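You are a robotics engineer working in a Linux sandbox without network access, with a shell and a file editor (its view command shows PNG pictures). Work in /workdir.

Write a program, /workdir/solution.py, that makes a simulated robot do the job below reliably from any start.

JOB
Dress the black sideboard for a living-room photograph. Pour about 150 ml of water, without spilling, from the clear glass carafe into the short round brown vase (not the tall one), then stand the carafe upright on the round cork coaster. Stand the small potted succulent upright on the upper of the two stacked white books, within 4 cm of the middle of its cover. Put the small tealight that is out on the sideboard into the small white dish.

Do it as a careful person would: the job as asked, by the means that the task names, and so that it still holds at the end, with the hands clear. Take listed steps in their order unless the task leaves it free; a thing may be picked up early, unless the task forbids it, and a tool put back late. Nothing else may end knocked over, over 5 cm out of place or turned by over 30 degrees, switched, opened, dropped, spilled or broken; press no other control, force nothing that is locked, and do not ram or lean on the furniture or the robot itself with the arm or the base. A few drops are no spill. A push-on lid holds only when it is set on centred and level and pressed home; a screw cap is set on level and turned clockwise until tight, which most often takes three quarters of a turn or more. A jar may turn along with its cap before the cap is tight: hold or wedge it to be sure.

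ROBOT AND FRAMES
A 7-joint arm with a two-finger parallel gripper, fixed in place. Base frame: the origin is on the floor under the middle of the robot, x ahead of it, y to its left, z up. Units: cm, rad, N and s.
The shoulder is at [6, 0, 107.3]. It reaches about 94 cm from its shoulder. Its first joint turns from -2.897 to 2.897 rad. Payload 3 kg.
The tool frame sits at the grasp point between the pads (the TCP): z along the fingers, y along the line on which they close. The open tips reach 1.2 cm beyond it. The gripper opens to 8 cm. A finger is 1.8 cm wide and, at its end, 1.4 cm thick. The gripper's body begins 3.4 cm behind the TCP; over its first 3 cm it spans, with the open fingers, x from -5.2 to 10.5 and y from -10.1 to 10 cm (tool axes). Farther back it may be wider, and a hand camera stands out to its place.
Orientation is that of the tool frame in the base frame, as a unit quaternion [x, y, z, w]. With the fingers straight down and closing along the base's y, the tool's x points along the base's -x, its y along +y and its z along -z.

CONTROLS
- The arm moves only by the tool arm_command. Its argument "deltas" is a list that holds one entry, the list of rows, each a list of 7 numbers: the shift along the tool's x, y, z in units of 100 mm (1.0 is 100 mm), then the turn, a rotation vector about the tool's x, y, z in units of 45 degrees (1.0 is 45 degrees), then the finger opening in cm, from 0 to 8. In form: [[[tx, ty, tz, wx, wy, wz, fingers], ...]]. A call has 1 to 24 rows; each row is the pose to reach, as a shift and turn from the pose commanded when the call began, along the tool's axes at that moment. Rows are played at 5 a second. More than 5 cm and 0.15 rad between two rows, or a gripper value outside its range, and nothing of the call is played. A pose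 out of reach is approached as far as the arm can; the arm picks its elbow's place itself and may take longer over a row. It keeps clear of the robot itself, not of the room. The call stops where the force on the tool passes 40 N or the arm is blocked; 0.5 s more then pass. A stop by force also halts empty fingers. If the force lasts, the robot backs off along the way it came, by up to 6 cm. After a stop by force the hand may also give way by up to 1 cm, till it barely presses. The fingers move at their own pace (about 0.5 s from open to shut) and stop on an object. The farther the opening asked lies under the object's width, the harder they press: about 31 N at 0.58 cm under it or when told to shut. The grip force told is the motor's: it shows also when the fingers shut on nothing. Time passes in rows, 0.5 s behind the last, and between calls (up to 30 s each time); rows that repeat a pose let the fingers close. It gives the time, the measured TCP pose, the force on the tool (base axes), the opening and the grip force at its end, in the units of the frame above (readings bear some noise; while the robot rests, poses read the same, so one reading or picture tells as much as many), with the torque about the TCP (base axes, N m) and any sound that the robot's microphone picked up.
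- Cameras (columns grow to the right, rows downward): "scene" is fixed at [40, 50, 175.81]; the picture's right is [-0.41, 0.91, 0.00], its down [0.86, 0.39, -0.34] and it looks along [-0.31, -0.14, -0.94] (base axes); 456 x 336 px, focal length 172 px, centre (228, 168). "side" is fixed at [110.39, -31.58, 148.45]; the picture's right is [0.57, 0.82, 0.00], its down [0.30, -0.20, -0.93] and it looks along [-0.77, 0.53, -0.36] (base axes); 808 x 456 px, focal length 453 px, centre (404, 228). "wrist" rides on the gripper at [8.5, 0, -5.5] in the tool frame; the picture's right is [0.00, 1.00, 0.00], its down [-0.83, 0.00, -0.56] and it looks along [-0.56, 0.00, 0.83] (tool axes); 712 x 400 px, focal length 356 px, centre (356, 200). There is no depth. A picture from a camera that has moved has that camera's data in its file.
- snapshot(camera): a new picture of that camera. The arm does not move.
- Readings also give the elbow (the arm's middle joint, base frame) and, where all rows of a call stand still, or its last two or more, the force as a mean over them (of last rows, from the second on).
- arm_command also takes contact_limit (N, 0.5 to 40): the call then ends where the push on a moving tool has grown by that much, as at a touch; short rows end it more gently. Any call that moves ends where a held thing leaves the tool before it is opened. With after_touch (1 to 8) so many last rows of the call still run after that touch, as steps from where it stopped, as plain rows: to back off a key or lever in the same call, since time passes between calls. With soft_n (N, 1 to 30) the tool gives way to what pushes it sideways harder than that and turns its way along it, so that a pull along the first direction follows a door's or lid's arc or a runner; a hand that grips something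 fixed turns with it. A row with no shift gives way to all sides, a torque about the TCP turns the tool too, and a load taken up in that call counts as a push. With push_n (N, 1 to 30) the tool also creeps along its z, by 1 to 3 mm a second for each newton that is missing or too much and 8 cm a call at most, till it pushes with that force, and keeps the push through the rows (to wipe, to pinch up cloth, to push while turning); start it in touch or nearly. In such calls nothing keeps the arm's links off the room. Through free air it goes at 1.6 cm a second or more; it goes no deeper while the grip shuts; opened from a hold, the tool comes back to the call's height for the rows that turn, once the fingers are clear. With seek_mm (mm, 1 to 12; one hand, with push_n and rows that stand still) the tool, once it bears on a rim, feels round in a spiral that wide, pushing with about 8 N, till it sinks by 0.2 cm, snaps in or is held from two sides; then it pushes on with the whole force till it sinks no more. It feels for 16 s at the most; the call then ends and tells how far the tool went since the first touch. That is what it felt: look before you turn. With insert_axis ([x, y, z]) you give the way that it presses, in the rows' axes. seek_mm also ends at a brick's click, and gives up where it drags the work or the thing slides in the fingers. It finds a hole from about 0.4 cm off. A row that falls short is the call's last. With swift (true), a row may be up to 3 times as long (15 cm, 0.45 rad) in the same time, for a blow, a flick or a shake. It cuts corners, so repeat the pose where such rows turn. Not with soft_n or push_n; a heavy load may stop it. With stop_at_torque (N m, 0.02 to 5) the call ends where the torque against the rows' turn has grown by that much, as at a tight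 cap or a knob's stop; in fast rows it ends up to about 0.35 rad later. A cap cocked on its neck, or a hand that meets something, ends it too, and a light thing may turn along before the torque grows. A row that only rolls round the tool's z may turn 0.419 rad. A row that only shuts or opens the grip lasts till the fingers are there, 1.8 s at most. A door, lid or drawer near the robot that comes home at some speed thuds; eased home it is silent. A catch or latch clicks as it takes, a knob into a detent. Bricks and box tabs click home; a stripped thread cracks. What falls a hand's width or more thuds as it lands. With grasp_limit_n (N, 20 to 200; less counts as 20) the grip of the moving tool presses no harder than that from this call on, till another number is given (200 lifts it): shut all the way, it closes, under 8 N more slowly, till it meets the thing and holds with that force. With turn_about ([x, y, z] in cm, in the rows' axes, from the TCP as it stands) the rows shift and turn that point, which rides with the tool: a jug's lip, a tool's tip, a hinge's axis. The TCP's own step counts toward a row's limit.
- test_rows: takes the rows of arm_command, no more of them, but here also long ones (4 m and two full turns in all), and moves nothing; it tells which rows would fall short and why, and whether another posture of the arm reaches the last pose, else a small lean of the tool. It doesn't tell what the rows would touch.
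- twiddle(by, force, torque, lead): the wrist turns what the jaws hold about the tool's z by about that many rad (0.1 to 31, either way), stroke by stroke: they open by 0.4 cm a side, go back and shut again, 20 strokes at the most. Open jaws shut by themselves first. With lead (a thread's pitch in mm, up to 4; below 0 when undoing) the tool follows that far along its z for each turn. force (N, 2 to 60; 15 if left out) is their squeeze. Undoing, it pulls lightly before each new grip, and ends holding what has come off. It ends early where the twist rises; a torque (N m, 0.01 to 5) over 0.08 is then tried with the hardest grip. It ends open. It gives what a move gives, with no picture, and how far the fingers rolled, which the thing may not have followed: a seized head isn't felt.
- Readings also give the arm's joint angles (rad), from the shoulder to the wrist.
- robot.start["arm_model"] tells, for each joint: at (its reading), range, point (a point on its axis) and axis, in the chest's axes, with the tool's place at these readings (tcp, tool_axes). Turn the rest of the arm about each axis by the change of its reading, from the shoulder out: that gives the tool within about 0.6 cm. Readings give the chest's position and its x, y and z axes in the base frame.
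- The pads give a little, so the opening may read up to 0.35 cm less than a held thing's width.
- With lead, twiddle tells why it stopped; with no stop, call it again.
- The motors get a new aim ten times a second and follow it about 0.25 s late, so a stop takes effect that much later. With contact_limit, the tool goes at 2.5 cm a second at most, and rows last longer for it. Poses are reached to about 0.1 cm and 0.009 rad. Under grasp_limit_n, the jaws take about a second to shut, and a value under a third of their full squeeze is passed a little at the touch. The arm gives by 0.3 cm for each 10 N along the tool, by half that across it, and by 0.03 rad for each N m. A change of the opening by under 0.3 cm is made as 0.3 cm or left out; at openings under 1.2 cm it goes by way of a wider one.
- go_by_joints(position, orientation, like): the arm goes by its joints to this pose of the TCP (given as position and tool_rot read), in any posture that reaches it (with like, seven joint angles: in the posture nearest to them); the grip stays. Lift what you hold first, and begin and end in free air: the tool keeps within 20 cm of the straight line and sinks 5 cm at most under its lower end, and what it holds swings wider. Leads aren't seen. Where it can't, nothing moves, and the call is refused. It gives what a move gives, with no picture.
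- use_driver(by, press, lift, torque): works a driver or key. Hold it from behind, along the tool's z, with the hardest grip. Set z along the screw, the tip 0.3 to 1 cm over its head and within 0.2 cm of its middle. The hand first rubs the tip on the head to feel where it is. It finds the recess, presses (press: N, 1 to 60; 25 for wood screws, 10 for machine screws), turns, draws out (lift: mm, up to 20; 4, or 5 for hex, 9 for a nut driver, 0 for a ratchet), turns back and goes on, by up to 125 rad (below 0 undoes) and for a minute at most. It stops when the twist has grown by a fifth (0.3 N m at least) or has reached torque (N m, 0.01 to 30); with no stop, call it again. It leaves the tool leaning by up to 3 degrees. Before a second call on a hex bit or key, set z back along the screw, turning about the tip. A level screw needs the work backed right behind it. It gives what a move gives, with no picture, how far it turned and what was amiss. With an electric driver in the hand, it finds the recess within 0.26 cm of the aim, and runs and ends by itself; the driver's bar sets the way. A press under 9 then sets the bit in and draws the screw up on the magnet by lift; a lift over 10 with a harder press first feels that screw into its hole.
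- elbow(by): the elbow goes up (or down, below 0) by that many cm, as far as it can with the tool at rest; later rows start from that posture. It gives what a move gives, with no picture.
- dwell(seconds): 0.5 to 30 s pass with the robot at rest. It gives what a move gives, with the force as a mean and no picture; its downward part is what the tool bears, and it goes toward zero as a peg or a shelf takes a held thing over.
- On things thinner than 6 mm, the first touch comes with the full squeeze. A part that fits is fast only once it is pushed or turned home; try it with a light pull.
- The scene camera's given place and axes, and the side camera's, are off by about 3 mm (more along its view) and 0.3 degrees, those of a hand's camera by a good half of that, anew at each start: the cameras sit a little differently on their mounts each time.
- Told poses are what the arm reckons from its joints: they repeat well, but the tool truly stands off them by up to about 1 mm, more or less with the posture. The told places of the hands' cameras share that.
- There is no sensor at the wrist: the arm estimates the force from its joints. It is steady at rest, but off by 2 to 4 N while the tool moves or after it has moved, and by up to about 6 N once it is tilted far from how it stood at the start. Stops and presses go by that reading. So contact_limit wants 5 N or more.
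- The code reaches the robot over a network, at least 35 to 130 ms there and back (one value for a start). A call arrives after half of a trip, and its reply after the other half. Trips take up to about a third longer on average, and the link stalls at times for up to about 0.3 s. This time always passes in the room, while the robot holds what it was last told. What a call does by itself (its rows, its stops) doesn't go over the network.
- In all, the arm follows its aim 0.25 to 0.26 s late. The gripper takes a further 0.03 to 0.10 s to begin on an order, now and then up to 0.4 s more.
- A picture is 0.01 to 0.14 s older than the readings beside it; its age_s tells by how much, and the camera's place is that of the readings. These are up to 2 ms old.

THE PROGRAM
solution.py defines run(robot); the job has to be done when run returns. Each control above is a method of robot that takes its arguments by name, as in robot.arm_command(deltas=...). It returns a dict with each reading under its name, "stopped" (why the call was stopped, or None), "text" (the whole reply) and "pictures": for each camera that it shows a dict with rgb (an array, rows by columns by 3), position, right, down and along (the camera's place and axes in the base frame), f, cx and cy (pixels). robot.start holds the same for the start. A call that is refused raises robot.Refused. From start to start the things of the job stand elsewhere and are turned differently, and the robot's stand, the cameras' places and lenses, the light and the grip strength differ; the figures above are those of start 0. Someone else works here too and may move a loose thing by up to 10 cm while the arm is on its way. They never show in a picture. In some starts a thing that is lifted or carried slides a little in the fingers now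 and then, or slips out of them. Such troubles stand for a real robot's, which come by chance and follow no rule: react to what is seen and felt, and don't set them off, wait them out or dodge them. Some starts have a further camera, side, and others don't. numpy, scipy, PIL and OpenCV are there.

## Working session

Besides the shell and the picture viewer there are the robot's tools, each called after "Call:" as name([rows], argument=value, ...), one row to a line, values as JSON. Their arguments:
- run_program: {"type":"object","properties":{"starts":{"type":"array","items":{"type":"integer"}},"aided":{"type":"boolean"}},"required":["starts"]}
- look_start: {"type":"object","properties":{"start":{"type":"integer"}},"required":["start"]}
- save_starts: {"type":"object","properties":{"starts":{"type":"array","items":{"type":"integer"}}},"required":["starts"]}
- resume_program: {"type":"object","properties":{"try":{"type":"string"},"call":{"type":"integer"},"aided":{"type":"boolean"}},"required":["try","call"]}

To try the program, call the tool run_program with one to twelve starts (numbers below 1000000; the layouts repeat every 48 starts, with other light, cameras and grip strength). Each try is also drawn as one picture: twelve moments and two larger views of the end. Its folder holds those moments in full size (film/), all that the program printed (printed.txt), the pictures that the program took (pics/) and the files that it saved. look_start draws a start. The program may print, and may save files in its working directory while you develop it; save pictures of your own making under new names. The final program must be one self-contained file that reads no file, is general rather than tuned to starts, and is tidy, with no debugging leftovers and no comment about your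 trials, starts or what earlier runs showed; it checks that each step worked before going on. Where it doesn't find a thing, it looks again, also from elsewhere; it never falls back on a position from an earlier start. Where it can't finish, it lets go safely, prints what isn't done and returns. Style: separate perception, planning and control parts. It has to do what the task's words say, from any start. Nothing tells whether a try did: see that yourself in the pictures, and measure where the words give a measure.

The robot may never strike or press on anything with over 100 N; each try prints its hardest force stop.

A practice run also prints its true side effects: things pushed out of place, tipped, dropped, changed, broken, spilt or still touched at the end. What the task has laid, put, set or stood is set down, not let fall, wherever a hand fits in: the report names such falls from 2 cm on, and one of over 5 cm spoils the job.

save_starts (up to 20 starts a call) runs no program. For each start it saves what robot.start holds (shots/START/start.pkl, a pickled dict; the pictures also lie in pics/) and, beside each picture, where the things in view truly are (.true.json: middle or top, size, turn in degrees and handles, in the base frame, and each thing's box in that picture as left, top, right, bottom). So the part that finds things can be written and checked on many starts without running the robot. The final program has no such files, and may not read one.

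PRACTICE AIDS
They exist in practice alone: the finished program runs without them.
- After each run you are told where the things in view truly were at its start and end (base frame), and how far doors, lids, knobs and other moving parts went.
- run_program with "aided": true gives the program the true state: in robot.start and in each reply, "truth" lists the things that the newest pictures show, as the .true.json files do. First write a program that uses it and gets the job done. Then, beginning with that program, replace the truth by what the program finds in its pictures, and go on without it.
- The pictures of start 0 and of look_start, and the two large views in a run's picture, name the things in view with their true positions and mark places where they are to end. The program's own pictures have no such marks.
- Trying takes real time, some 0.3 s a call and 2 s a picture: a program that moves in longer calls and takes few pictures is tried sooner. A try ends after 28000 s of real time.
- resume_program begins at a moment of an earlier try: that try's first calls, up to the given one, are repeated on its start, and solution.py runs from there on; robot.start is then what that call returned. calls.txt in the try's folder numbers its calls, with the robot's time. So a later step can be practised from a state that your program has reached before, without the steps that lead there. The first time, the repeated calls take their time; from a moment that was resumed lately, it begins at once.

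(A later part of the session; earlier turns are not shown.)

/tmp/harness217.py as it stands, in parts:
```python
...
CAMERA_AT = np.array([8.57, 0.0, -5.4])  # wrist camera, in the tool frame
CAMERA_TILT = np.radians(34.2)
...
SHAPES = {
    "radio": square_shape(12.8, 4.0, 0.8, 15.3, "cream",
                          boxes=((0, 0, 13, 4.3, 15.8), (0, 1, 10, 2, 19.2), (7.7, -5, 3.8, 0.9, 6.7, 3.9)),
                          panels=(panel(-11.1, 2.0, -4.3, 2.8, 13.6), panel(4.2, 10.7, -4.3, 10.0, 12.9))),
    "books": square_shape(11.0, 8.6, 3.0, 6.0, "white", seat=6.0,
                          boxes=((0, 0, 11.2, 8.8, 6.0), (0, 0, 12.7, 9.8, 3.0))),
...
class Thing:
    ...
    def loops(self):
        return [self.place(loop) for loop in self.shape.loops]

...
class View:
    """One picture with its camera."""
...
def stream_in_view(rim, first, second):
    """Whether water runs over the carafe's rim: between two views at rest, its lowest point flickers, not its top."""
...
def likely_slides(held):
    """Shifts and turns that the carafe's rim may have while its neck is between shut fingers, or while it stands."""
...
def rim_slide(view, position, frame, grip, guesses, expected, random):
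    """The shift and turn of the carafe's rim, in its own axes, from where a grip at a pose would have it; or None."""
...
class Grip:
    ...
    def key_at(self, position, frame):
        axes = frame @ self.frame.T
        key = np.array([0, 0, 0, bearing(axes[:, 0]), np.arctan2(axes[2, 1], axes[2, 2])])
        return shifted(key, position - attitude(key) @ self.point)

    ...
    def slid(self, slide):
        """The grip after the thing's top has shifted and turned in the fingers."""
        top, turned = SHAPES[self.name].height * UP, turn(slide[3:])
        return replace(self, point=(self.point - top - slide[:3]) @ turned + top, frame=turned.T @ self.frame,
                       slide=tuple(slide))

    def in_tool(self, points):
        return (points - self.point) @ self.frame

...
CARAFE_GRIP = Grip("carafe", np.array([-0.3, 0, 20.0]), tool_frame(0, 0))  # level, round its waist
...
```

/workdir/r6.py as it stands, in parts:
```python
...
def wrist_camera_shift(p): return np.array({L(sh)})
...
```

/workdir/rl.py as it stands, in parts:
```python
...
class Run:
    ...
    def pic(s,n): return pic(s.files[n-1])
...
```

```bash
cd /workdir && sed -n 879,985p solution.py; sed -n 1232,1364p solution.py; sed -n 1586,1762p solution.py
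```

```text
class Grip:
    """How the tool holds a thing: the TCP and the tool's axes in the thing's own frame."""
    name: str
    point: np.ndarray
    frame: np.ndarray
    opening: float = OPEN
    slide: tuple = (0.0,) * 6  # how the thing's top has shifted and turned since it was taken

    def poses(self, keys):
        axes = attitude(keys)
        return keys[..., :3] + axes @ self.point, axes @ self.frame

    def key_at(self, position, frame):
        axes = frame @ self.frame.T
        key = np.array([0, 0, 0, bearing(axes[:, 0]), np.arctan2(axes[2, 1], axes[2, 2])])
        return shifted(key, position - attitude(key) @ self.point)

    def backed_off(self, key, back, up=0.0):
        return shifted(key, up * UP - back * self.poses(key)[1][:, 2])

    def raised(self, key, rise):
        """Higher by `rise`; a hand that leans over the thing draws it up along the fingers at first."""
        fingers = self.poses(key)[1][:, 2]
        return self.backed_off(key, min(rise, 8) / -fingers[2], max(rise - 8, 0)) if fingers[2] < -0.5 \
            else shifted(key, rise * UP)

    def slid(self, slide):
        """The grip after the thing's top has shifted and turned in the fingers."""
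        top, turned = SHAPES[self.name].height * UP, turn(slide[3:])
        return replace(self, point=(self.point - top - slide[:3]) @ turned + top, frame=turned.T @ self.frame,
                       slide=tuple(slide))

    def in_tool(self, points):
        return (points - self.point) @ self.frame

    @cached_property
    def load(self):
        """Balls round the held thing and the fingers on it, in the tool frame."""
        shape = SHAPES[self.name]
        size = min(0.4 * shape.radius, shape.height / 2)
        heights = np.linspace(size, shape.height - size, int(shape.height / 6) + 1)
        centres = np.vstack([ring(np.interp(z, *shape.profile.T) - size, z, 5) for z in heights])
        balls = np.column_stack([self.in_tool(centres), np.full(len(centres), 1.3 * size)])
        return np.vstack([balls, finger_balls(HELD_WIDTHS[self.name][1])])


CARAFE_GRIP = Grip("carafe", np.array([-0.3, 0, 20.0]), tool_frame(0, 0))  # level, round its waist


def grips_for(thing):
    """Ways to hold a thing: the grip, the yaws that it may be taken at, and a cost."""
    def grip(height, pitch, roll, behind, opening=OPEN):
        return Grip(thing.name, np.array([-behind, 0, height]), tool_frame(0, np.radians(pitch), roll), opening)

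    if thing.name == "carafe":
        return [(CARAFE_GRIP, np.radians(np.arange(0, 360, 15)), 0)]
    if thing.name == "succulent":
        # The pot is wider than the fingers open; the base of the rosette fits across its narrow sides.
        return [(grip(8.1, *lean), thing.yaw + np.radians(np.arange(0, 360, 45)), cost) for *lean, cost in
                ((90, np.pi, 0, 0), (90, np.pi, 0.7, 5), (82, np.pi, 0.5, 10), (82, 0, 0.5, 10))]
    return [(grip(height, *lean, opening=5.6), np.radians(np.arange(0, 360, 12)), cost) for height, *lean, cost in
            ((1.55, 90, np.pi, 0, 0), (1.65, 80, np.pi, 0.2, 2), (1.75, 71, np.pi, 0.4, 4), (1.7, 75, 0, 0.3, 4),
             (1.8, 63, np.pi, 0.55, 6), (1.8, 60, 0, 0.55, 6))]


def pour_key(vase, yaw, side, tilt, back=0.0, up=0.0):
    """The tilted carafe with its lip over the vase's mouth, or drawn back from there; side 1 pours to the right."""
    height, radius = SHAPES["carafe"].profile[-1]
    key = np.array([0, 0, 0, yaw, side * tilt])
    over_mouth = vase.shape.height + 2.7 + 5.2 * np.cos(tilt) + up
    back += 0.7 + 2.5 * max(np.cos(tilt) - 0.15, 0)  # the gripper's lower end passes close by the vase's neck
    lip = vase.foot + over_mouth * UP + 1.5 * side * heading(yaw + np.pi / 2) - back * heading(yaw)
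    return shifted(key, lip - attitude(key) @ [0, -side * radius, height])


def pour_stations(vase, yaw, side):
    """The carafe upright short of the vase, tilted so that the camera sees past it, and ready to pour."""
    return [pour_key(vase, yaw, side, 0.0, back=17, up=11), pour_key(vase, yaw, side, LOOK_TILT, back=17, up=5),
            pour_key(vase, yaw, side, READY_TILT, up=2)]


def tilt_step(degrees, per_degree, poured, left):
    """Degrees to tilt on by: fine steps where the flow may set in and where it has to end, larger ones elsewhere."""
    bold = max(np.interp(degrees, [76, 81], [1.6, 0.6]), poured / per_degree)
    return np.clip(min(bold, left / per_degree + 0.4), 0.6, 1.6)


def spread(corners, counts):
    """Keys along straight pieces between the corners, without the first corner."""
    return np.vstack([a + (b - a) * np.arange(1, n + 1)[:, None] / n for a, b, n in zip(corners, corners[1:], counts)])


def legs(positions, frames, speed):
    """A tool path as rows, five a second, cut into calls that each speed up and slow down smoothly."""
    turns = Rotation.from_matrix(frames)
    lengths = np.maximum(np.linalg.norm(np.diff(positions, axis=0), axis=1),
                         TURN_RADIUS * (turns[:-1].inv() * turns[1:]).magnitude())
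    run = np.r_[0, np.cumsum(5 * lengths / speed + 1e-6)]
    calls = int(np.ceil(run[-1] / 21))
    rows = np.arange(1, np.ceil(run[-1] / calls) + min(3, int(run[-1])) + 1)
    pace = np.minimum(np.minimum(rows, rows[::-1]), 4)
    shares = (np.arange(calls)[:, None] + np.cumsum(pace) / pace.sum()) / calls
    return [(np.column_stack([np.interp(at, run, axis) for axis in positions.T]), Slerp(run, turns)(at).as_matrix())
            for at in np.minimum(shares, 1) * run[-1]]


@dataclass(frozen=True, eq=False)
STEADY, SLOW, GENTLE, CREEP = 13, 7, 2.2, 1  # speeds of the tool
TOUCH = 6.0                                  # the force that counts as a touch
MOST_STEPS = 24                              # for one errand, with all repeats


@dataclass(frozen=True)
class Errand:
    """A thing that has to be set on its support."""
    name: str
    leeway: float     # how far off the middle it may be aimed
    tolerance: float  # how far off the middle it may end
    squeeze: float    # the hardest grip that it gets

    @property
    def support(self):
        return GOES_ON[self.name]


ERRANDS = (Errand("carafe", 0.4, 1.8, 200), Errand("succulent", 1.5, 3.0, 20), Errand("tealight", 0.8, 3.0, 20))


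class Setback(Exception):
    """A step did not go as planned; it may be tried again."""


class Dropped(Setback):
    """The held thing has left the fingers."""


class Arm:
    """The arm and its gripper, driven by poses in the base frame."""

    def __init__(self, robot):
        self.robot, self.kinematics = robot, Kinematics(robot.start)
        self.opening = OPEN  # as commanded
        self.grip = None     # on the thing that is held
        self.read(robot.start)

    @property
    def key(self):
        return self.grip.key_at(*self.pose)

    @property
    def load_loops(self):
        position, frame = self.pose
        return [position + self.grip.in_tool(loop) @ frame.T for loop in SHAPES[self.grip.name].loops]

    def read(self, reply):
        self.pose = np.array(reply["position"], float), Rotation.from_quat(reply["tool_rot"]).as_matrix()
        self.joints = np.array(reply["joint angles"], float)
        self.width, self.time = reply["width"], reply["time_s"]

    def call(self, control, **arguments):
        """Use a control, and check that the fingers still have their load."""
        reply = control(**arguments)
        self.read(reply)
        if self.grip and self.width < HELD_WIDTHS[self.grip.name][0] - 0.3:
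            raise Dropped(f"the {self.grip.name} slipped out of the fingers")
        return reply

    def go(self, posture):
        """Go by the joints; whether the posture was reached."""
        position, frame = self.kinematics.chain(posture)[:2]
        try:
            reply = self.call(self.robot.go_by_joints, position=position[0].tolist(), like=posture.tolist(),
                              orientation=Rotation.from_matrix(frame[0]).as_quat().tolist())
        except self.robot.Refused:
            return False
        if reply["stopped"]:
            raise Setback("the arm was stopped on its way")
        return np.abs(self.joints - posture).max() < 0.25

    def is_at(self, posture):
        """Whether the tool is where the posture has it; the arm may have put its elbow a little differently."""
        return np.linalg.norm(self.kinematics.chain(posture)[0] - self.pose[0]) < 1.5 \
            and np.abs(self.joints - posture).max() < 0.55

    def play(self, positions, frames, **options):
        """One call through the poses; whether it got to the last one."""
        position, frame = self.pose
        rows = np.column_stack([(positions - position) @ frame / 10, rotvec_of(frame.T @ frames) / (np.pi / 4),
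                                np.full(len(positions), self.opening)])
        if self.call(self.robot.arm_command, deltas=[rows.tolist()], **options)["stopped"]:
            self.wait(0.5)
            return False
        return np.linalg.norm(self.pose[0] - positions[-1]) < 1.5 \
            and np.linalg.norm(rotvec_of(self.pose[1].T @ frames[-1])) < 0.08

    def legs(self, grip, keys, speed):
        positions, frames = grip.poses(np.atleast_2d(keys))
        return legs(np.vstack([self.pose[0], positions]), np.vstack([self.pose[1][None], frames]), speed)

    def follow(self, grip, keys, speed, at_stops=None):
        for leg in self.legs(grip, keys, speed):
            if not self.play(*leg):
                raise Setback("the arm was stopped on its way")
            if at_stops:
                at_stops()

    def feel(self, grip, key, speed):
        """Go slowly towards a key and stop at a touch; the distance that is left."""
        for leg in self.legs(grip, key, speed):
            if not self.play(*leg, contact_limit=TOUCH):
                break
        return np.linalg.norm(grip.poses(key)[0] - self.pose[0])

    def fingers(self, opening, **options):
        self.opening = opening
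        self.call(self.robot.arm_command, deltas=[[[0.0] * 6 + [float(opening)]] * 4], **options)

    def wait(self, seconds):
        return self.call(self.robot.dwell, seconds=seconds)

    def weigh(self):
        """A moment and the mean force on the tool then."""
        force = self.wait(0.5)["mean force"]
        return self.time - 0.25, force

    def let_go(self):
        """Open the fingers a little, if they are shut."""
        grip, self.grip = self.grip, None
        if not self.opening:
            self.fingers(min(max(self.width, HELD_WIDTHS[grip.name][0] if grip else 4.4) + 1.0, OPEN))

    def shift(self, by, speed):
        self.follow(Grip("hand", *self.pose), np.r_[by, 0, 0], speed)

    def draw_back(self):
        self.let_go()
        self.shift(-3 * self.pose[1][:, 2], GENTLE)
        self.shift(-5 * self.pose[1][:, 2], SLOW)


    def look_past_load(self):
        """A new wrist view; a carafe that has slid in the fingers is allowed for from now on."""
        arm, view = self.arm, self.scene.view("wrist")
        if arm.grip.name == "carafe":
            slide = rim_slide(view, *arm.pose, CARAFE_GRIP, likely_slides(held=True), arm.grip.slide, self.random)
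            if slide is not None:
                arm.grip = CARAFE_GRIP.slid(slide)
        return view

    def fit_to_pour(self):
        return self.arm.width < HELD_WIDTHS["carafe"][1] \
            and np.linalg.norm(self.arm.grip.point - CARAFE_GRIP.point) < 1.3

    def carry(self, way, look):
        """Rise, swing across and sink along a way, with a look at each stop."""
        def check():
            self.scene.watch([look(), self.scene.view("scene")])

        for keys, speed in ((way[:3], SLOW), (way[3:-3], STEADY), (way[-3:], SLOW)):
            if np.abs(keys[:, :3] - self.arm.key[:3]).max() > 0.5 or speed == STEADY:
                self.arm.follow(self.arm.grip, keys, speed, check)

    def put(self, way, end, support):
        arm = self.arm
        self.carry(way, self.look_past_load)
        if support in ("coaster", "dish"):  # of the books, too few edges show past the load to fix their place
            end = shifted(end, self.scene.drift(support, self.scene.view("wrist")))
        if arm.feel(arm.grip, arm.grip.raised(end, 1.5), GENTLE) < 0.5:
            arm.feel(arm.grip, shifted(end, (0.1 if support == "dish" else -1.5) * UP), CREEP)
        if support == "dish":
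            arm.shift(0.35 * UP, CREEP)  # room for the fingers to open inside the dish's sloping wall
        if arm.key[2] < end[2] - 1.3:
            self.scene.known.discard(support)
            raise Setback(f"nothing bears the {arm.grip.name}")
        self.release()

    def let_go(self):
        """Open the fingers and note where they leave their load."""
        name, key = self.arm.grip.name, self.arm.key
        self.scene.things[name] = Thing(name, seated(name, key[None, :3], self.scene.standing)[0], key[3])
        self.arm.let_go()

    def release(self):
        """Leave the load; since the carafe could hang on open fingers, they are shut once to be sure of it."""
        arm, grip = self.arm, self.arm.grip
        self.let_go()
        if grip.name == "carafe":
            self.centre_on_waist(arm.pose[0] + arm.pose[1] @ grip.in_tool(CARAFE_GRIP.point * UP))
        with suppress(Setback):
            arm.draw_back()
        if grip.name == "carafe":
            arm.fingers(0)
            if arm.width > HELD_WIDTHS["carafe"][0]:
                arm.grip = CARAFE_GRIP
                self.look_past_load()
                raise Setback("the carafe stayed between the fingers")
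            arm.fingers(OPEN)

    def centre_on_waist(self, waist):
        """Centre the open fingers on the standing carafe's waist, which nearly fills them."""
        arm, carafe = self.arm, self.scene.things["carafe"]
        key = np.r_[waist[:2], carafe.foot[2], carafe.yaw, 0]
        for _ in range(5):
            offset = self.neck_offset(key)
            if offset is not None:
                key = shifted(key, offset * [1, 1, 0])
            up, aside, _ = (CARAFE_GRIP.poses(key)[0] - arm.pose[0]) @ arm.pose[1]
            if np.hypot(up / 2, aside) < 0.25:
                break
            arm.feel(Grip("hand", *arm.pose), np.r_[arm.pose[1] @ [up, np.clip(aside, -0.7, 0.7), 0], 0, 0], GENTLE)

    # ----- pouring

    def pour(self, way, yaw, side):
        arm, vase = self.arm, self.scene.things["vase"]
        upright, looking, _ = pour_stations(vase, yaw, side)

        def check_grip():
            if not self.fit_to_pour():
                raise Setback("the carafe slid in the fingers")

        def look():
            view = self.look_past_load()
            check_grip()
            return view

        def look_at_mouth():
            check_grip()
            view = self.scene.view("wrist")
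            if not mouth_in_view(vase, view):
                raise Setback("the vase's mouth is not under the carafe's lip")
            return view

        self.carry(way, look)
        arm.follow(arm.grip, spread((upright, looking), (8,)), STEADY)
        vase = self.scene.confirm(vase, [look(), self.scene.view("scene")])
        ready = pour_stations(vase, yaw, side)[-1]
        arm.follow(arm.grip, spread((looking, ready), (6,)), SLOW)
        try:
            look()
            self.measure_out(lambda tilt: pour_key(vase, yaw, side, tilt), look_at_mouth)
        finally:
            arm.follow(arm.grip, np.vstack([ready, spread((ready, looking, upright), (6, 8))]), STEADY)

    def measure_out(self, key_for, look):
        """Tilt step by step, weighing and looking between the steps, till enough has run out; then tilt back."""
        arm, tilt, before = self.arm, READY_TILT, self.poured
        arm.follow(arm.grip, key_for(tilt), SLOW)
        gauge, wanted = PourGauge(arm.time, np.degrees(abs(arm.key[4])), self.random), WATER - before
        try:
            while not self.emptied:
                gauge.weighed(*arm.weigh())
                self.poured = before + gauge.poured(0.9)
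                if gauge.samples == 1:
                    view = look()
                elif gauge.poured(1.4) > wanted - NEAR_ENOUGH * gauge.settled():
                    break
                elif gauge.samples == 2:
                    gauge.watched(stream_in_view(arm.load_loops[-1], view, self.scene.view("wrist")))
                elif gauge.settled():
                    coming = gauge.poured(np.inf)
                    tilt += np.radians(tilt_step(gauge.degrees, gauge.per_degree, coming, wanted - coming))
                    arm.follow(arm.grip, key_for(tilt), STEADY)
                    gauge.tilted(arm.time, np.degrees(abs(arm.key[4])))
                    self.emptied = tilt > LAST_TILT
        finally:
            arm.follow(arm.grip, [key_for(angle) for angle in np.linspace(tilt, READY_TILT, 5)[1:]], 1.6 * STEADY)
            arm.wait(1.0)

    # ----- the job

    def wants_water(self, errand):
        return errand.name == "carafe" and self.poured < 0.88 * WATER and not self.emptied

    def done(self, errand):
        return self.scene.in_place(errand) and not self.wants_water(errand) and errand.name not in self.fallen

    def needs(self, errand):
        return [errand.support] + ["vase"] * int(self.wants_water(errand))

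    def onward(self, planner, routes, errand):
        """The routes continued through all that is left to do with the thing in hand."""
        if self.wants_water(errand):
            routes = planner.pour(routes, self.scene.things["vase"])
        return planner.put(routes, self.scene.things[errand.support].seat, errand.support, errand.leeway)

    def go_on_with_load(self, errand):
        """Pour or set down; where that cannot be done, the thing is set aside, to be taken anew."""
        ready = self.scene.known.issuperset(self.needs(errand)) and (not self.wants_water(errand) or self.fit_to_pour())
        routes = self.onward(self.planner(), [self.here], errand) if ready else []
        if not routes:
            self.set_aside()
        elif self.wants_water(errand):
            self.pour(*routes[0].stages["pour"])
        else:
            self.put(*routes[0].stages["put"])

    def set_aside(self):
        routes = self.planner().put_anywhere(self.here)
        if not routes:
            raise Setback(f"there is no free way for the {self.arm.grip.name}")
        self.put(*routes[0].stages["put"])

    def advance(self, errand):
        """Do the step that comes next."""
        missing = [name for name in self.needs(errand) + [errand.name] if name not in self.scene.known]
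        doubted = sorted(self.scene.doubted - {errand.name})
        if self.arm.grip:
            self.go_on_with_load(errand)
        elif doubted:
            self.scene.doubted.discard(doubted[0])
            self.seek(doubted[0])
        elif not missing:
            self.take(errand)
        elif not self.seek(missing[0]):
            raise Setback(f"the {missing[0]} was not found")
```

```bash
cd /workdir && cat dev/hooks.py; ls dev; head -c 1500 runs/041_start229/calls.txt; ls -d runs/*/log.pkl | wc -l; for f in g8.py gfit.py sg.py; do echo "== $f"; head -70 $f; done
```

```text
# ---------------- development hooks
import pickle as _pk, time as _tm
np.set_printoptions(precision=2, suppress=True, linewidth=200)
_N = {'books': 'travel guide', 'vase': 'round vase', 'dish': 'trinket dish'}
_LOG, _T, _SUM = [], {}, []
def _truth(r):
    t = r.get('truth')
    if t:
        for x in (t['things'] if isinstance(t, dict) else t):
            old = _T.get(x['name'])
            if old and 'centre' in x and np.linalg.norm(np.subtract(old['centre'], x['centre'])) > 0.25 and not (_D.arm.grip and _D.arm.grip.name == x['name']):
                _say(f"TRUE {x['name']} {old['centre']}->{x['centre']}", x['name'] not in _HELD)
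                _HELD.discard(x['name'])
            _T[x['name']] = x
    if _D.arm.grip: _HELD.add(_D.arm.grip.name)
_HELD = set()
def _say(s, keep=True):
    print(f'{_D.arm.time:.0f}s', s)
    if keep: _SUM.append(f'{_D.arm.time:.0f}s {s}')
def _wrap(cls, name):
    def deco(f):
        old = getattr(cls, name)
        setattr(cls, name, lambda self, *a, **k: f(old, self, *a, **k))
    return deco
@_wrap(Arm, 'read')
def _(old, self, r):
    old(self, r)
    print('   t', r['time_s'], self.pose[0], 'F', r.get('mean force', r['force']), 'w', r['width'], r['grip_force'], 'q', self.joints, (r.get('stopped') or '')[:70])
    if np.linalg.norm(r['force']) > (16 if self.grip and self.grip.name == 'carafe' else 9): _say(f"FORCE {r['force']} {_PH[-1]}")
@_wrap(Scene, 'view')
def _(old, self, camera, **k):
    rb = self.arm.robot
    class R:
        Refused = rb.Refused
        def snapshot(_, camera):
            r = rb.snapshot(camera=camera); _truth(r); return r
    self.arm.robot = R()
    try: v = old(self, camera, **k)
    finally: self.arm.robot = rb
    a = self.arm
    _LOG.append(dict(cam=camera, t=a.time, pose=a.pose, q=a.joints, w=a.width, phase=_PH[-1], grip=a.grip and (a.grip.name, a.grip.point, a.grip.frame), truth=dict(_T),
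                     things={n: (t.foot, t.yaw) for n, t in self.things.items()}, board=self.board and (self.board.middle, self.board.yaw)))
    print('   pic', len(_LOG), camera)
    return v
@_wrap(Scene, 'record')
def _(old, self, name, thing, views):
    t = old(self, name, thing, views); tr = _T.get(_N.get(name, name))
    if t: print('  seen', t.name, t.foot, f'{np.degrees(t.yaw):.0f} q{t.quality:.2f}', 'err', tr and t.foot[:2] - tr['centre'][:2])
    if not t or (tr and np.linalg.norm(t.foot[:2] - tr['centre'][:2]) > 1.1): _say(f'saw {name} #{len(_LOG)} ' + ('NONE' if not t else f"q{t.quality:.2f} e{t.foot[:2] - tr['centre'][:2]}"))
    return t
@_wrap(Arm, 'go')
def _(old, self, q):
    t = self.time; ok = old(self, q)
    if not ok: _say('go refused' if t == self.time else 'go off'); print(q)
    return ok
@_wrap(Arm, 'call')
def _(old, self, control, **k):
    try: return old(self, control, **k)
    except self.robot.Refused as e: print('REFUSED', e); raise
_PH = ['']
def _phase(n):
    @_wrap(Dresser, n)
    def _(old, self, *a, **k):
        _say('> ' + n, False); _PH.append(n)
        try:
            r = old(self, *a, **k)
        except Setback as e:
            if not hasattr(e, 'said'): _say(f'! {n}: {e}'); e.said = 1
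            raise
        finally: _PH.pop()
        if n == 'take': _say(f'took w{self.arm.width}')
        if n == 'measure_out': _say(f'poured {self.poured:.0f}')
        if n == 'look_past_load' and self.arm.grip.name == 'carafe':
            g = self.arm.grip; print('  grip', g.point, np.degrees(rotvec_of(tool_frame(0, 0).T @ g.frame)))
        return r
for _n in 'survey look_at take carry pour measure_out put release seek look_past_load close_on set_aside stand_back'.split(): _phase(_n)
@_wrap(PourGauge, 'weighed')
def _(old, self, t, f):
    old(self, t, f); print(f'  W {t:.2f} {f} tilt {np.degrees(abs(_D.arm.key[4])):.2f} now {self.poured():.0f} end {self.poured(1000):.0f}')
@_wrap(PourGauge, 'tilted')
def _(old, self, t, d):
    old(self, t, d); print(f'  T {t:.2f} {d:.2f}')
_run = run
def run(robot):
    global _D
    init = Dresser.__init__
    def keep(self, robot):
        global _D
        _D = self; init(self, robot)
    Dresser.__init__ = keep
    if _DRY:
        def dry(self, key_for, check):
            self.arm.follow(self.arm.grip, key_for(READY_TILT), SLOW); check(); self.poured = WATER
        Dresser.measure_out = dry
    adv, cnt = Dresser.advance, [0]
    def lim(self, e):
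        cnt[0] += 1; assert cnt[0] < 30, 'LOOP'; adv(self, e)
    Dresser.advance = lim
    try: _run(robot)
    finally:
        _pk.dump(_LOG, open('log.pkl', 'wb'))
        print(' ' * 2500, '; '.join(_SUM), f'END {_D.arm.time:.0f}s')
e1.py
e2.py
film_pour.py
hooks.py
kin0.py
mot0.py
pour_only.py
1 0.2 s snapshot
2 2.8 s go_by_joints
3 3.0 s snapshot
4 5.1 s go_by_joints
5 5.2 s snapshot
6 7.3 s go_by_joints
7 7.4 s snapshot
8 9.5 s go_by_joints
9 9.6 s snapshot
10 22.4 s go_by_joints
11 22.6 s snapshot
12 22.8 s snapshot
13 25.6 s go_by_joints
14 25.8 s snapshot
15 26.0 s snapshot
16 28.8 s go_by_joints
17 28.9 s snapshot
18 29.1 s snapshot
19 32.4 s go_by_joints
20 32.5 s snapshot
21 32.7 s snapshot
22 33.4 s snapshot
23 40.1 s go_by_joints
24 40.2 s snapshot
25 40.4 s snapshot
26 43.0 s go_by_joints
27 43.1 s snapshot
28 43.3 s snapshot
29 45.3 s go_by_joints
30 45.5 s snapshot
31 45.6 s snapshot
32 47.5 s arm_command
33 47.7 s snapshot
34 47.9 s snapshot
35 50.4 s arm_command
36 50.6 s snapshot
37 50.7 s snapshot
38 53.9 s arm_command
39 54.1 s snapshot
40 57.4 s arm_command
41 59.0 s arm_command
42 63.8 s arm_command
43 63.9 s snapshot
44 64.5 s snapshot
45 68.6 s arm_command
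46 68.7 s snapshot
47 69.4 s snapshot
48 70.8 s arm_command
49 71.0 s snapshot
50 71.5 s snapshot
51 76.8 s arm_command
52 76.9 s snapshot
53 77.5 s snapshot
54 82.2 s arm_command
55 82.3 s snapshot
56 84.2 s arm_command
57 85.3 s dwell
58 85.4 s snapshot
59 86.7 s dwell
60 86.8 s snapshot
61 88.0 s dwell
62 88.9 s arm_command
63 90.1 s dwell
64 90.2 s snapshot
65 91.5 s dwell
66 91.6 s snapshot
67 92.8 s dwell
68 93.7 s arm_command
69 94.8 s dwell
70 95.0 s snapshot
71 96.2 s dwell
72 96.4 s snapshot
73 97.5 s dwell
74 98.4 s arm_command
75 99.5 s dwell
76 99.7 s snapshot
77 100.9 s dwell
789
== g8.py
from g5 import *
segs=[]
for d in list({**NEW,**OLD})+[f'028_start{s}' for s in (167,170,172,161,155,157)]:
    cur=[]
    for e in events(d):
        if e[0]=='T':
            if len(cur)>1: segs.append(np.diff(cur,axis=0))
            cur=[]
        elif e[3]<81.6: cur.append(e[2])
later=np.vstack([s[1:] for s in segs]);R=np.random.default_rng(1)
PourGauge.COUNT=10000
def loop(eye,sag=0,lo=82):
    on,k,rate=R.uniform(lo,88),R.normal(.97,.025),.3*R.lognormal(0,.12);cap=lambda a:-k*(31*(a-87)-.65*(a-87)**2)
    t,cmd,tot,V=0,70.,0,cap(on);true=70.;g=PourGauge(0,70.,R);b=np.zeros(3);nz=[np.zeros(3)]+list(segs[R.integers(len(segs))]);off=0
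    def run(dt):
        nonlocal t,tot,V;o=max(V-cap(true),0)*(1-np.exp(-rate*dt));t+=dt;tot+=o;V-=o
    while cmd<102:
        run(.75 if not g.samples else 1.05);b=b+(nz.pop(0) if nz else later[R.integers(len(later))]);g.weighed(t,b+[0,0,tot*.00981])
        if g.samples==1: continue
        if g.poured(1.4)>150-6*g.settled()*(eye!='old'): break
        if g.samples==2:
            if eye!='old': g.watched({'good':V-cap(true)>R.normal(0,3),'blind':False,'always':True}[eye])
        elif g.settled():
            c=g.poured(np.inf);cmd+=np.clip((162-c)/g.per_degree,.6,1.6) if eye=='old' else tilt_step(g.degrees,g.per_degree,c,150-c)
            run(.75);m=cmd+R.normal(0,.22)
            if tot>40: off=sag
            true=m+R.normal(0,.08)-off;run(.1);g.tilted(t,m);b=R.normal(0,1,3);nz=[np.zeros(3)]+list(segs[R.integers(len(segs))])
    run(.9);return tot,t
for a,n in ((('good',),300),(('blind',),80),(('always',),80),(('good',2),60),(('good',0,72),80)):
    x,t=np.array([loop(*a) for _ in range(n)]).T;print(a,x.mean().round(),x.std().round(1),np.percentile(x,[0,1,5,95,99,100]).round(),t.mean().round(),flush=True)
== gfit.py
from rl import *
import re
from scipy.optimize import least_squares
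for d in sys.argv[1:]:
    d=sorted(glob.glob(f'runs/*{d}'))[-1];ev=[]
    for l in open(d+'/printed.txt'):
        if l.startswith('  W '): x=[float(a) for a in re.findall(r'-?\d+\.?\d*',l)];ev.append(('W',x[0],x[3],x[4],x[5]))
        if l.startswith('  T '): x=[float(a) for a in l.split()[1:]];ev.append(('T',*x))
    def sim(p):
        on,pd,ease=p;t=ev[0][1];E=(ev[0][3]-on)*pd;tot=0;res=[];cur=[]
        for e in ev+[('T',ev[-1][1]+.9,0)]:
            out=E-(E**-.5+ease*(e[1]-t)/2)**-2 if E>0 else 0;E-=out;tot+=out;t=e[1]
            if e[0]=='W': cur.append(e[2]/.00981-tot)
            else: E+=pd*e[2];res+=list(cur-np.mean(cur));cur=[]
        return np.array(res),tot
    s=min((least_squares(lambda p:sim(p)[0],[o,29,.04],loss='soft_l1',f_scale=2,x_scale=[1,3,.01]) for o in np.arange(76,92,1.)),key=lambda s:s.cost)
    print(d,s.x.round(3).tolist(),'total',round(sim(s.x)[1]),'rms',sim(s.x)[0].std().round(1),'last',ev[-1])
== sg.py
# turn of the carafe in the fingers during a pour, from the rim in the wrist pictures
from rl import *
from multiprocessing import Pool
BAND={132:160,133:172,134:148,135:165,136:156,137:144,138:153,139:149,140:150,141:152,142:161,143:152,149:162,150:152,151:169,152:158,153:141,154:150,155:168,156:150,157:139,158:164,159:146,160:165,161:140,162:186,163:144,164:152,165:166,166:153,167:203,168:156,169:145,170:175,171:162,172:179}
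def one(s):
    d=sorted(glob.glob(f'runs/02[567]*start{s}'))[-1]
    k=[l.split()[3] for l in open(d+'/calls.txt')]
    snaps=[i for i in range(2,len(k)-1) if k[i]=='snapshot' and k[i-1]=='dwell' and k[i-2]=='arm_command']
    n=[]
    for i in snaps:
        j=i+1
        while k[j]=='dwell': j+=1
        n.append(j-i)
    fs=[f for f in sorted(glob.glob(d+'/pics/*_wrist.png')) if abs(json.load(open(f[:-3]+'json'))['right'][2])>.93][-8:]
    sh=wrist_camera_shift(pic(d+'/pics/000_wrist.png')); out=[]
    for f,m in zip(fs,n[-8:]):
        p=pic(f); v=View(p,sh,6.7); c,sn=np.cos(CAMERA_TILT),np.sin(CAMERA_TILT)
        r,dn,al=v.axes; fr=np.column_stack([-c*dn-sn*al,r,-sn*dn+c*al]); pos=np.array(p['position'])-fr@CAMERA_AT
        ys=[rim_slide(v,pos,fr,CARAFE_GRIP,np.random.default_rng(i)) for i in range(3)]
        y=np.median([a[0][1] for a in ys if a]) if any(ys) else np.nan
        out.append((np.degrees(np.arctan2(abs(r[2]),fr[2,0])),m,-np.degrees(y/5.2)*np.sign((fr@CARAFE_GRIP.frame.T)[2,1])))
    return s,np.array(out),int(open(d+'/printed.txt').read().split()[-3])
if __name__=='__main__':
    res=Pool(4).map(one,list(BAND)); pickle.dump(res,open('sg.pkl','wb'))
    for s,o,g in sorted(res,key=lambda r:BAND[r[0]]-r[2]):
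        print(s,f'{BAND[s]-g:+3d} end{o[-1,0]:.0f}',' '.join(f'{int(m)}:{y:+.1f}' for a,m,y in o[1:]))
```

```bash
cd /workdir && export OMP_NUM_THREADS=1 OPENBLAS_NUM_THREADS=1; nproc; cat > ph.py <<'E'
# pour history of a final-build try: tilt, number of weighings, stream seen, rim slide
from rl import *
from multiprocessing import Pool
def hist(d):
    d=sorted(glob.glob(f'runs/*{d}'))[-1]
    L=[l.split() for l in open(d+'/calls.txt')]; k=[l[3] for l in L]; T=[float(l[1]) for l in L]
    files=[f for f in sorted(glob.glob(d+'/pics/*.png')) if '/000_' not in f]
    fi={i:files[n] for n,i in enumerate(i for i in range(len(k)) if k[i]=='snapshot')}
    snaps=[i for i in range(2,len(k)-3) if k[i]=='snapshot' and k[i-1]=='dwell' and k[i-2]=='arm_command' and k[i+1]=='dwell']
    sh=wrist_camera_shift(pic(d+'/pics/000_wrist.png')); out=[]; prev=np.zeros(6)
    for i in snaps:
        j=i+1
        while k[j]!='arm_command': j+=1
        p=pic(fi[i]); v=View(p,sh,6.7); c,sn=np.cos(CAMERA_TILT),np.sin(CAMERA_TILT)
        r,dn,al=v.axes; fr=np.column_stack([-c*dn-sn*al,r,-sn*dn+c*al]); pos=np.array(p['position'])-fr@CAMERA_AT
        s=rim_slide(v,pos,fr,CARAFE_GRIP,likely_slides(True),prev,np.random.default_rng(0))
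        if s is not None: prev=s
        g=CARAFE_GRIP.slid(prev); rim=pos+g.in_tool(SHAPES['carafe'].loops[-1])@fr.T
        st=stream_in_view(rim,v,View(pic(fi[i+2]),sh,6.7)) if k[i+2]=='snapshot' else None
        out.append(dict(t0=T[i-2],t1=T[j-1],tend=T[j],tilt=np.degrees(abs(CARAFE_GRIP.key_at(pos,fr)[4])),n=k[i-1:j].count('dwell'),stream=st,slide=prev,f=fi[i]))
    return d,out
if __name__=='__main__':
    for d,o in Pool(4).map(hist,sys.argv[1:]):
        print(d[5:],' '.join(f"{e['tilt']:.1f}:{e['n']}{'*' if e['stream'] else ''}" for e in o if e['tilt']>78), 'slide',o[0]['slide'][:5],o[-1]['slide'][:5])
E
time python3 ph.py t229 t215 t218 t219 t220 t223 t224 t225 t227 t228 t230 t231 t232
```

```text
1
041_start229 78.5:3 79.2:3 80.3:4 81.5:3 81.7:3 82.5:3 82.9:3 83.7:3 84.1:3 84.7:4* 85.5:8* 86.3:7* 88.0:10* 89.6:9* 90.8:3* slide [0.28 0.02 0.23 0.   0.01] [0.27 0.01 0.24 0.   0.  ]
034_start215 79.1:3 80.3:3 80.8:3 81.6:3 82.1:3 83.1:3 83.1:3 84.1:3 84.8:3 85.1:3 85.6:3 86.6:3 86.9:3 87.8:3 88.2:3* 88.7:8* 89.8:9* 91.0:9* 93.3:11* slide [ 0.33 -0.    0.32 -0.    0.01] [ 0.28 -0.16 -0.12  0.05  0.02]
041_start218 78.8:3 80.5:3 81.5:3 82.8:3 83.7:3 83.8:3 84.7:3 85.0:3 85.7:4 86.7:3 86.9:3 87.6:5* 88.2:7* 88.5:3* 89.5:9* 90.9:10* 92.1:10* 94.0:2 slide [-0.36 -0.22  0.21  0.05 -0.12] [-0.3  -0.23 -0.09  0.07 -0.11]
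041_start219 78.3:3 79.6:3 80.2:3 81.4:3 82.0:3 82.5:3 83.1:3 83.6:3 84.6:3 84.6:3 85.4:3 86.3:7* 86.7:6* 87.8:9* 89.4:10* 90.7:8* slide [ 0.01 -0.04  0.21  0.01 -0.03] [-0.02 -0.06  0.21  0.01 -0.03]
041_start220 79.1:3 80.2:3 80.9:3 81.5:3 82.3:3 82.9:3 83.6:3 83.6:3 84.7:7* 85.3:8* 86.3:8* 88.2:10* 89.3:9* slide [ 0.28  0.    0.18 -0.   -0.  ] [ 0.27 -0.    0.17 -0.    0.01]
041_start223 78.1:3 79.9:3 81.3:3 82.6:3 83.4:3 84.7:3 84.7:3 85.5:3 86.1:3 86.8:8* 87.3:6* 88.7:9* 90.4:10* 90.6:3* slide [ 0.22 -0.21 -0.19  0.06  0.  ] [ 0.22 -0.2  -0.18  0.06  0.01]
041_start224 78.5:3 80.0:3 80.5:3 81.6:3 82.0:3 82.7:3 83.5:7* 83.8:5* 84.9:9* 86.5:10* 87.7:3* slide [ 0.29 -0.04  0.12  0.01  0.05] [ 0.35 -0.06  0.14  0.01  0.04]
041_start225 79.0:3 80.4:3 81.6:3 81.6:3 82.7:3 83.1:3 83.9:5 84.2:3 85.0:3 85.4:3 86.2:7* 86.8:6* 88.1:9* 89.8:10* 90.9:2 slide [ 0.85 -0.11  0.25  0.03  0.11] [ 0.98 -0.13  0.25  0.03  0.12]
041_start227 78.9:3 79.8:3 80.5:3 81.2:3 81.7:3 82.7:3 82.7:3 83.7:8* 84.1:6* 85.5:11* 87.1:10* 87.9:2 slide [-0.09  0.02  0.24 -0.    0.  ] [-0.1   0.01  0.23 -0.01  0.  ]
041_start228 79.1:3 80.2:3 81.2:3 82.5:3 83.6:3 83.9:3 84.4:3 85.0:3 85.9:4 86.4:4* 86.9:6* 87.3:9* 88.5:9* 90.3:11* 91.3:5* slide [-0.18 -0.15  0.11  0.04 -0.09] [-0.17 -0.17  0.11  0.04 -0.11]
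041_start230 78.1:3 78.9:3 80.5:3 81.4:3 81.9:3 82.9:3 83.5:3 84.0:3 84.7:3 85.2:3 85.8:3 86.4:3 87.2:6* 87.6:7* 88.2:7* 90.1:11* 91.9:6* slide [-0.12 -0.1  -0.02  0.02  0.  ] [-0.12 -0.1  -0.02  0.02  0.  ]
041_start231 79.2:3 79.6:3 80.6:3 81.2:3 81.7:3 82.9:3 82.8:3 83.7:3 84.4:3 85.0:6* 85.1:5* 86.0:9* 87.7:11* 89.1:10* 90.0:2 slide [-0.09  0.01  0.24 -0.   -0.  ] [-0.11 -0.    0.24  0.   -0.  ]
041_start232 79.2:3 80.6:3 81.3:3 82.1:3 82.8:3 83.4:3 84.2:3 84.6:3 85.0:3 85.8:5* 86.6:8* 87.4:8* 88.8:10* 90.5:10* slide [ 0.24 -0.07  0.13  0.02  0.02] [ 0.24 -0.08  0.13  0.03  0.02]
real	1m13.684s
user	2m4.983s
sys	0m14.633s
```

```bash
cd /workdir; for f in g5.py g6.py g7.py; do echo "== $f"; cat $f; done; ls -ld --time-style=full-iso runs/040* runs/041* v/final_v6.py | cut -c30-; grep -l "^  W " runs/*/printed.txt | tr '\n' ' '
```

```text
== g5.py
from rl import *
import re
NEW={'018_start108':146,'018_start110':145,'018_start112':147,'018_start113':160,'018_start116':153,'018_start118':148,'018_start119':151,'018_start121':159,
'019_start110':162,'019_start119':167,'019_start122':141,'019_start123':151,'019_start124':160,'019_start125':157,'019_start126':163,'019_start127':152,'019_start129':161,'019_start130':162,
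'021_start36':121,'021_start37':147,'021_start43':167,'021_start45':130,'021_start46':150}
OLD={'013_start53':152,'013_start58':170,'013_start59':160,'017_start100':176,'017_start102':174,'017_start103':149,'017_start105':167,'017_start107':164,'017_start109':170,'017_start98':130,'017_start99':149,'014_start60':143,'014_start66':140,'014_start69':144,'014_start70':143,'014_start72':155,'014_start76':131}
def events(d):
    ev=[]
    for l in open('runs/'+d+'/printed.txt'):
        if l.startswith('  W '): x=[float(a) for a in re.findall(r'-?\d+\.?\d*',l)];ev.append(('W',x[0],x[1:4],x[4]))
        if l.startswith('  T '): ev.append(('T',*[float(a) for a in l.split()[1:]]))
    if d in OLD: ev=[('T',e[1]+.3,ev[i+1][3]) if e[0]=='T' else e for i,e in enumerate(ev)]
    return ev
def replay(G,d,seed=0,trace=None):
    ev=events(d);g=G(ev[0][1],ev[0][3],np.random.default_rng(seed))
    for e in ev:
        if e[0]=='W': g.weighed(e[1],e[2])
        else:
            if trace is not None: trace.append(round(g.poured()))
            g.tilted(e[1],e[2])
    return g.poured(.9)
def report(G,tag=''):
    for M in (NEW,OLD):
        e=np.array([replay(G,d)-m for d,m in M.items()]);print(tag,e.round().astype(int),'mean',e.mean().round(1),'sd',e.std().round(1),flush=True)
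if __name__=='__main__':
    D=[]
    for d in {**NEW,**OLD}:
        ev=events(d);k=0
        for a,b in zip(ev,ev[1:]):
            k=0 if b[0]=='T' else k+1
            if a[0]==b[0]=='W' and b[3]<81.6: x=np.subtract(b[2],a[2])/.00981;D.append((k,np.hypot(*x[:2]),x[2]))
    D=np.array(D);print(len(D))
    for name,m in (('first',D[:,0]==2),('later',D[:,0]>2),('side<2.5',D[:,1]<2.5),('2.5-5',(D[:,1]>=2.5)&(D[:,1]<5)),('5-10',(D[:,1]>=5)&(D[:,1]<10)),('>10',D[:,1]>=10)):
        print(name,m.sum(),np.median(D[m,2]).round(1),np.percentile(abs(D[m,2]),[50,68,90,95,99,100]).round(1))
    report(PourGauge,'now')
    class G:
        COUNT,PER_DEGREE,RATE,NOISE,NU,SAG,PD=80000,32.,.35,1.7,3,2.,1.5
        def __init__(s,time,degrees,random):
            s.time,s.degrees,s.random=time,degrees,random
            s.excess=random.uniform(-850,0,s.COUNT);s.per_degree=random.normal(s.PER_DEGREE,s.PD,s.COUNT);s.rate=s.RATE*random.lognormal(0,.1,s.COUNT)
            s.total,s.misfit=np.zeros((2,s.COUNT));s.samples=0
        outflow,weights,poured=PourGauge.outflow,PourGauge.weights,PourGauge.poured
        def advance(s,time):
            out=s.outflow(max(time-s.time,0));s.time,s.total,s.excess=time,s.total+out,s.excess-out;return out
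        def weighed(s,time,n):
            out=s.advance(time);f=np.asarray(n)/.00981
            if s.samples:
                c=f-s.force;noise=max(s.NOISE,.4*np.hypot(*c[:2]))
                s.misfit+=(s.NU+1)/2*np.log1p(((c[2]-out)/noise)**2/s.NU)
            s.force,s.samples=f,s.samples+1
        def tilted(s,time,deg):
            s.advance(time);s.excess+=(deg-s.degrees)*s.per_degree+s.random.normal(0,s.SAG,s.COUNT);s.degrees,s.samples=deg,0
    report(G,'walk')
    for k in ({'SAG':4.},{'SAG':1.,'PD':.7},{'NOISE':2.4},{'RATE':.3},{'RATE':.4}): report(type('H',(G,),k),str(k))
== g6.py
from g5 import *
class G:
    COUNT,PER_DEGREE,RATE,NOISE,NU,SAG,PD,SLOPE,KNEE=80000,32.,.35,1.5,3,4.,1.5,0.,0.
    def __init__(s,time,degrees,random):
        s.time,s.degrees,s.random=time,degrees,random
        s.excess=random.uniform(-850,0,s.COUNT);s.per_degree=random.normal(s.PER_DEGREE,s.PD,s.COUNT);s.rate=s.RATE*random.lognormal(0,.1,s.COUNT)
        s.total,s.misfit=np.zeros((2,s.COUNT));s.samples=0;G.last=s
    outflow,weights,poured=PourGauge.outflow,PourGauge.weights,PourGauge.poured
    def advance(s,time):
        out=s.outflow(max(time-s.time,0));s.time,s.total,s.excess=time,s.total+out,s.excess-out;return out
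    def weighed(s,time,n):
        out=s.advance(time);f=np.asarray(n)/.00981
        if s.samples:
            c=f-s.force;noise=max(s.NOISE,.4*np.hypot(*c[:2]))
            s.misfit+=(s.NU+1)/2*np.log1p(((c[2]-out)/noise)**2/s.NU)+np.log(noise)
        s.force,s.samples=f,s.samples+1
    def tilted(s,time,deg):
        s.advance(time);s.excess+=(deg-s.degrees)*(s.per_degree-s.SLOPE*max((deg+s.degrees)/2-s.KNEE,0))+s.random.normal(0,s.SAG,s.COUNT);s.degrees,s.samples=deg,0
def rep(**k):
    H=type('H',(G,),k);e=[];ll=0
    for d,m in NEW.items(): e.append(replay(H,d)-m);f=G.last.misfit;ll+=np.log(np.exp(f.min()-f).mean())-f.min()
    e=np.array(e);print(k,e.round().astype(int).tolist(),'mean %.1f sd %.1f ll %.0f'%(e.mean(),e.std(),ll),flush=True)
if __name__=='__main__':
    z=np.arange(.6,25.2,.05);r=np.interp(z,*SHAPES['carafe'].profile.T)-.2
    for lip in (0,1):
        V=[]
        for th in np.radians(np.arange(76,101,2)):
            low=z*np.cos(th)-r*np.sin(th);h=low[-1] if lip else low[z>8].max();u=np.clip((h-z*np.cos(th))/np.sin(th)/r,-1,1)
            V.append((r*r*(np.arccos(-u)+u*np.sqrt(1-u*u))*(z<=(25.2 if lip else z[z>8][low[z>8].argmax()]))).sum()*.05)
        print('V76..100',np.round(V),(-np.diff(V)/2).round())
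    for k in ({},dict(RATE=.3),dict(RATE=.3,PER_DEGREE=30.),dict(RATE=.3,PER_DEGREE=34.,SLOPE=1.,KNEE=84),dict(RATE=.3,PER_DEGREE=34.,SLOPE=2.,KNEE=86),dict(RATE=.3,PER_DEGREE=33.,SLOPE=3.,KNEE=87),dict(RATE=.3,PER_DEGREE=33.,SLOPE=3.,KNEE=87,SAG=6.)): rep(**k)
== g7.py
from g5 import *
t=time.time();report(PourGauge,'new');print(time.time()-t)
for d in ('021_start36','021_start45','021_start37','018_start116'): tr=[];print(d,round(replay(PourGauge,d,1,tr)),tr)
# closed loop on a simulated carafe, with the logged dry-step noise
segs=[]
for d in {**NEW,**OLD}:
    cur=[]
    for e in events(d):
        if e[0]=='T':
            if len(cur)>1: segs.append(np.diff(cur,axis=0))
            cur=[]
        elif e[3]<81.6: cur.append(e[2])
later=np.vstack([s[1:] for s in segs]);R=np.random.default_rng(1)
def loop(sag=0):
    on,k,rate=R.uniform(80,88),R.normal(1,.05),.3*R.lognormal(0,.12);cap=lambda a:-k*(31*(a-87)-.65*(a-87)**2)
    t,cmd,tot,V=0,70.,0,cap(on);true=70.;g=PourGauge(0,70.,R);b=np.zeros(3);nz=[np.zeros(3)]+list(segs[R.integers(len(segs))]);off=0
    def run(dt):
        nonlocal t,tot,V;o=max(V-cap(true),0)*(1-np.exp(-rate*dt));t+=dt;tot+=o;V-=o
    while cmd<102:
        run(.75 if not g.samples else 1.05);b=b+(nz.pop(0) if nz else later[R.integers(len(later))]);g.weighed(t,b+[0,0,tot*.00981])
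        if g.samples==1: continue
        if g.poured(1.4)>150: break
        if g.settled() and g.poured(6)<150:
            cmd+=np.clip((162-g.poured(1000))/g.per_degree,.6,1.6);run(1.05);m=cmd+R.normal(0,.15)
            if tot>40: off=sag
            true=m+R.normal(0,.1)-off;g.tilted(t,m);b=R.normal(0,1,3);nz=[np.zeros(3)]+list(segs[R.integers(len(segs))])
    run(.9);return tot
for sag,n in ((0,400),(2,60)):
    x=np.array([loop(sag) for _ in range(n)]);print('sim sag',sag,x.mean().round(),x.std().round(1),np.percentile(x,[0,1,5,95,99,100]).round())
6 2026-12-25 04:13:28.863516235 +0000 runs/040_start217
6 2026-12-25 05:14:25.199670453 +0000 runs/041_start218
6 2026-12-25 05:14:37.019670952 +0000 runs/041_start219
6 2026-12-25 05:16:21.387675354 +0000 runs/041_start220
6 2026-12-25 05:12:45.159666234 +0000 runs/041_start223
6 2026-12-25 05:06:14.079649738 +0000 runs/041_start224
6 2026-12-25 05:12:22.591665282 +0000 runs/041_start225
6 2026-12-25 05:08:18.999655007 +0000 runs/041_start227
6 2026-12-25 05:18:09.915679931 +0000 runs/041_start228
6 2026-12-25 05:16:17.759675201 +0000 runs/041_start229
6 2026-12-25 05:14:50.067671502 +0000 runs/041_start230
6 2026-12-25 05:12:45.603666252 +0000 runs/041_start231
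6 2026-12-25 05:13:59.335669362 +0000 runs/041_start232
5 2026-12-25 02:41:58.137364261 +0000 v/final_v6.py
runs/012_start50/printed.txt runs/012_start58/printed.txt runs/013_start53/printed.txt runs/013_start58/printed.txt runs/013_start59/printed.txt runs/013_start60/printed.txt runs/014_start60/printed.txt runs/014_start66/printed.txt runs/014_start69/printed.txt runs/014_start70/printed.txt runs/014_start72/printed.txt runs/014_start76/printed.txt runs/017_start100/printed.txt runs/017_start102/printed.txt runs/017_start103/printed.txt runs/017_start105/printed.txt runs/017_start107/printed.txt runs/017_start109/printed.txt runs/017_start98/printed.txt runs/017_start99/printed.txt runs/018_start108/printed.txt runs/018_start110/printed.txt runs/018_start112/printed.txt runs/018_start113/printed.txt runs/018_start116/printed.txt runs/018_start118/printed.txt runs/018_start119/printed.txt runs/018_start121/printed.txt runs/019_start110/printed.txt runs/019_start119/printed.txt runs/019_start122/printed.txt runs/019_start123/printed.txt runs/019_start124/printed.txt runs/019_start125/printed.txt runs/019_start126/printed.txt runs/019_start127/printed.txt runs/019_start129/printed.txt runs/019_start130/printed.txt runs/021_start36/printed.txt runs/021_start37/printed.txt runs/021_start43/printed.txt runs/021_start45/printed.txt runs/021_start46/printed.txt runs/022_start144/printed.txt runs/022_start145/printed.txt runs/022_start146/printed.txt runs/022_start147/printed.txt runs/028_start155/printed.txt runs/028_start157/printed.txt runs/028_start161/printed.txt runs/028_start167/printed.txt runs/028_start170/printed.txt runs/028_start172/printed.txt 
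```

```bash
cd /workdir && for n in 028 029 030 031 032 033 034 035 036 037 038 039 040 041; do c=$(ls -d runs/${n}_* 2>/dev/null | wc -l); a=$(find runs/${n}_* -type f -printf '%TH:%TM\n' 2>/dev/null | sort | sed -n '1p;$p' | tr '\n' ' '); echo "$n n=$c $a"; done; ls runs/028_start155 | head; grep -A3 -B3 "^  T " runs/028_start167/printed.txt | tail -30
```

```text
028 n=6 00:00 20:10 
029 n=12 00:00 21:15 
030 n=12 00:00 22:46 
031 n=1 00:00 23:26 
032 n=1 00:00 23:30 
033 n=1 00:00 23:34 
034 n=3 00:00 23:59 
035 n=12 00:00 00:55 
036 n=12 00:00 01:50 
037 n=1 00:00 02:31 
038 n=3 00:00 03:18 
039 n=1 00:00 03:31 
040 n=1 00:00 04:12 
041 n=12 00:00 05:17 
calls.txt
film
film.png
log.pkl
pics
printed.txt
solution.py
   pic 102 wrist
   t 206.5 [ 11.76  77.69 122.08] F [2.6, 2.1, -4.4] w 6.97 44.6 q [ 1.57  0.32 -0.08  1.6  -2.5   0.42 -2.08] 
  T 206.50 85.66
   t 207.6 [ 11.76  77.65 122.08] F [1.91, 2.63, -4.72] w 6.97 45.1 q [ 1.57  0.32 -0.08  1.6  -2.5   0.42 -2.08] 
  W 207.35 [1.91, 2.63, -4.72] tilt 86.14 now 1 end 5
   pic 103 wrist
--
  W 216.85 [1.44, 2.88, -4.67] tilt 86.14 now 44 end 46
   pic 113 wrist
   t 218.0 [ 11.65  77.69 122.13] F [0.9, 2.6, -6.0] w 6.97 44.8 q [ 1.57  0.32 -0.08  1.6  -2.5   0.42 -2.11] 
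  T 218.00 87.44
   t 219.1 [ 11.65  77.69 122.14] F [0.95, 2.66, -5.89] w 6.97 45.3 q [ 1.57  0.32 -0.08  1.6  -2.5   0.42 -2.11] 
  W 218.85 [0.95, 2.66, -5.89] tilt 87.61 now 58 end 103
   pic 114 wrist
--
  W 229.75 [0.96, 2.64, -5.52] tilt 87.61 now 98 end 100
   pic 125 wrist
   t 231.1 [ 11.51  77.77 122.16] F [0.8, 2.9, -5.6] w 6.97 45.3 q [ 1.58  0.32 -0.09  1.59 -2.48  0.41 -2.15] 
  T 231.10 89.12
   t 232.1 [ 11.5   77.77 122.15] F [0.66, 2.91, -5.73] w 6.97 44.6 q [ 1.58  0.32 -0.09  1.59 -2.48  0.41 -2.15] 
  W 231.85 [0.66, 2.91, -5.73] tilt 89.12 now 108 end 148
   pic 126 wrist
--
  W 241.65 [0.71, 2.88, -5.39] tilt 89.12 now 144 end 147
   pic 136 wrist
   t 242.8 [ 11.49  77.8  122.12] F [0.7, 2.3, -4.6] w 6.94 44.6 q [ 1.58  0.32 -0.09  1.6  -2.49  0.42 -2.15] 
  T 242.80 89.73
   t 243.9 [ 11.5   77.8  122.12] F [0.79, 2.23, -4.55] w 6.94 45.9 q [ 1.58  0.32 -0.09  1.6  -2.49  0.42 -2.15] 
  W 243.65 [0.79, 2.23, -4.55] tilt 89.73 now 149 end 163
   pic 137 wrist
```

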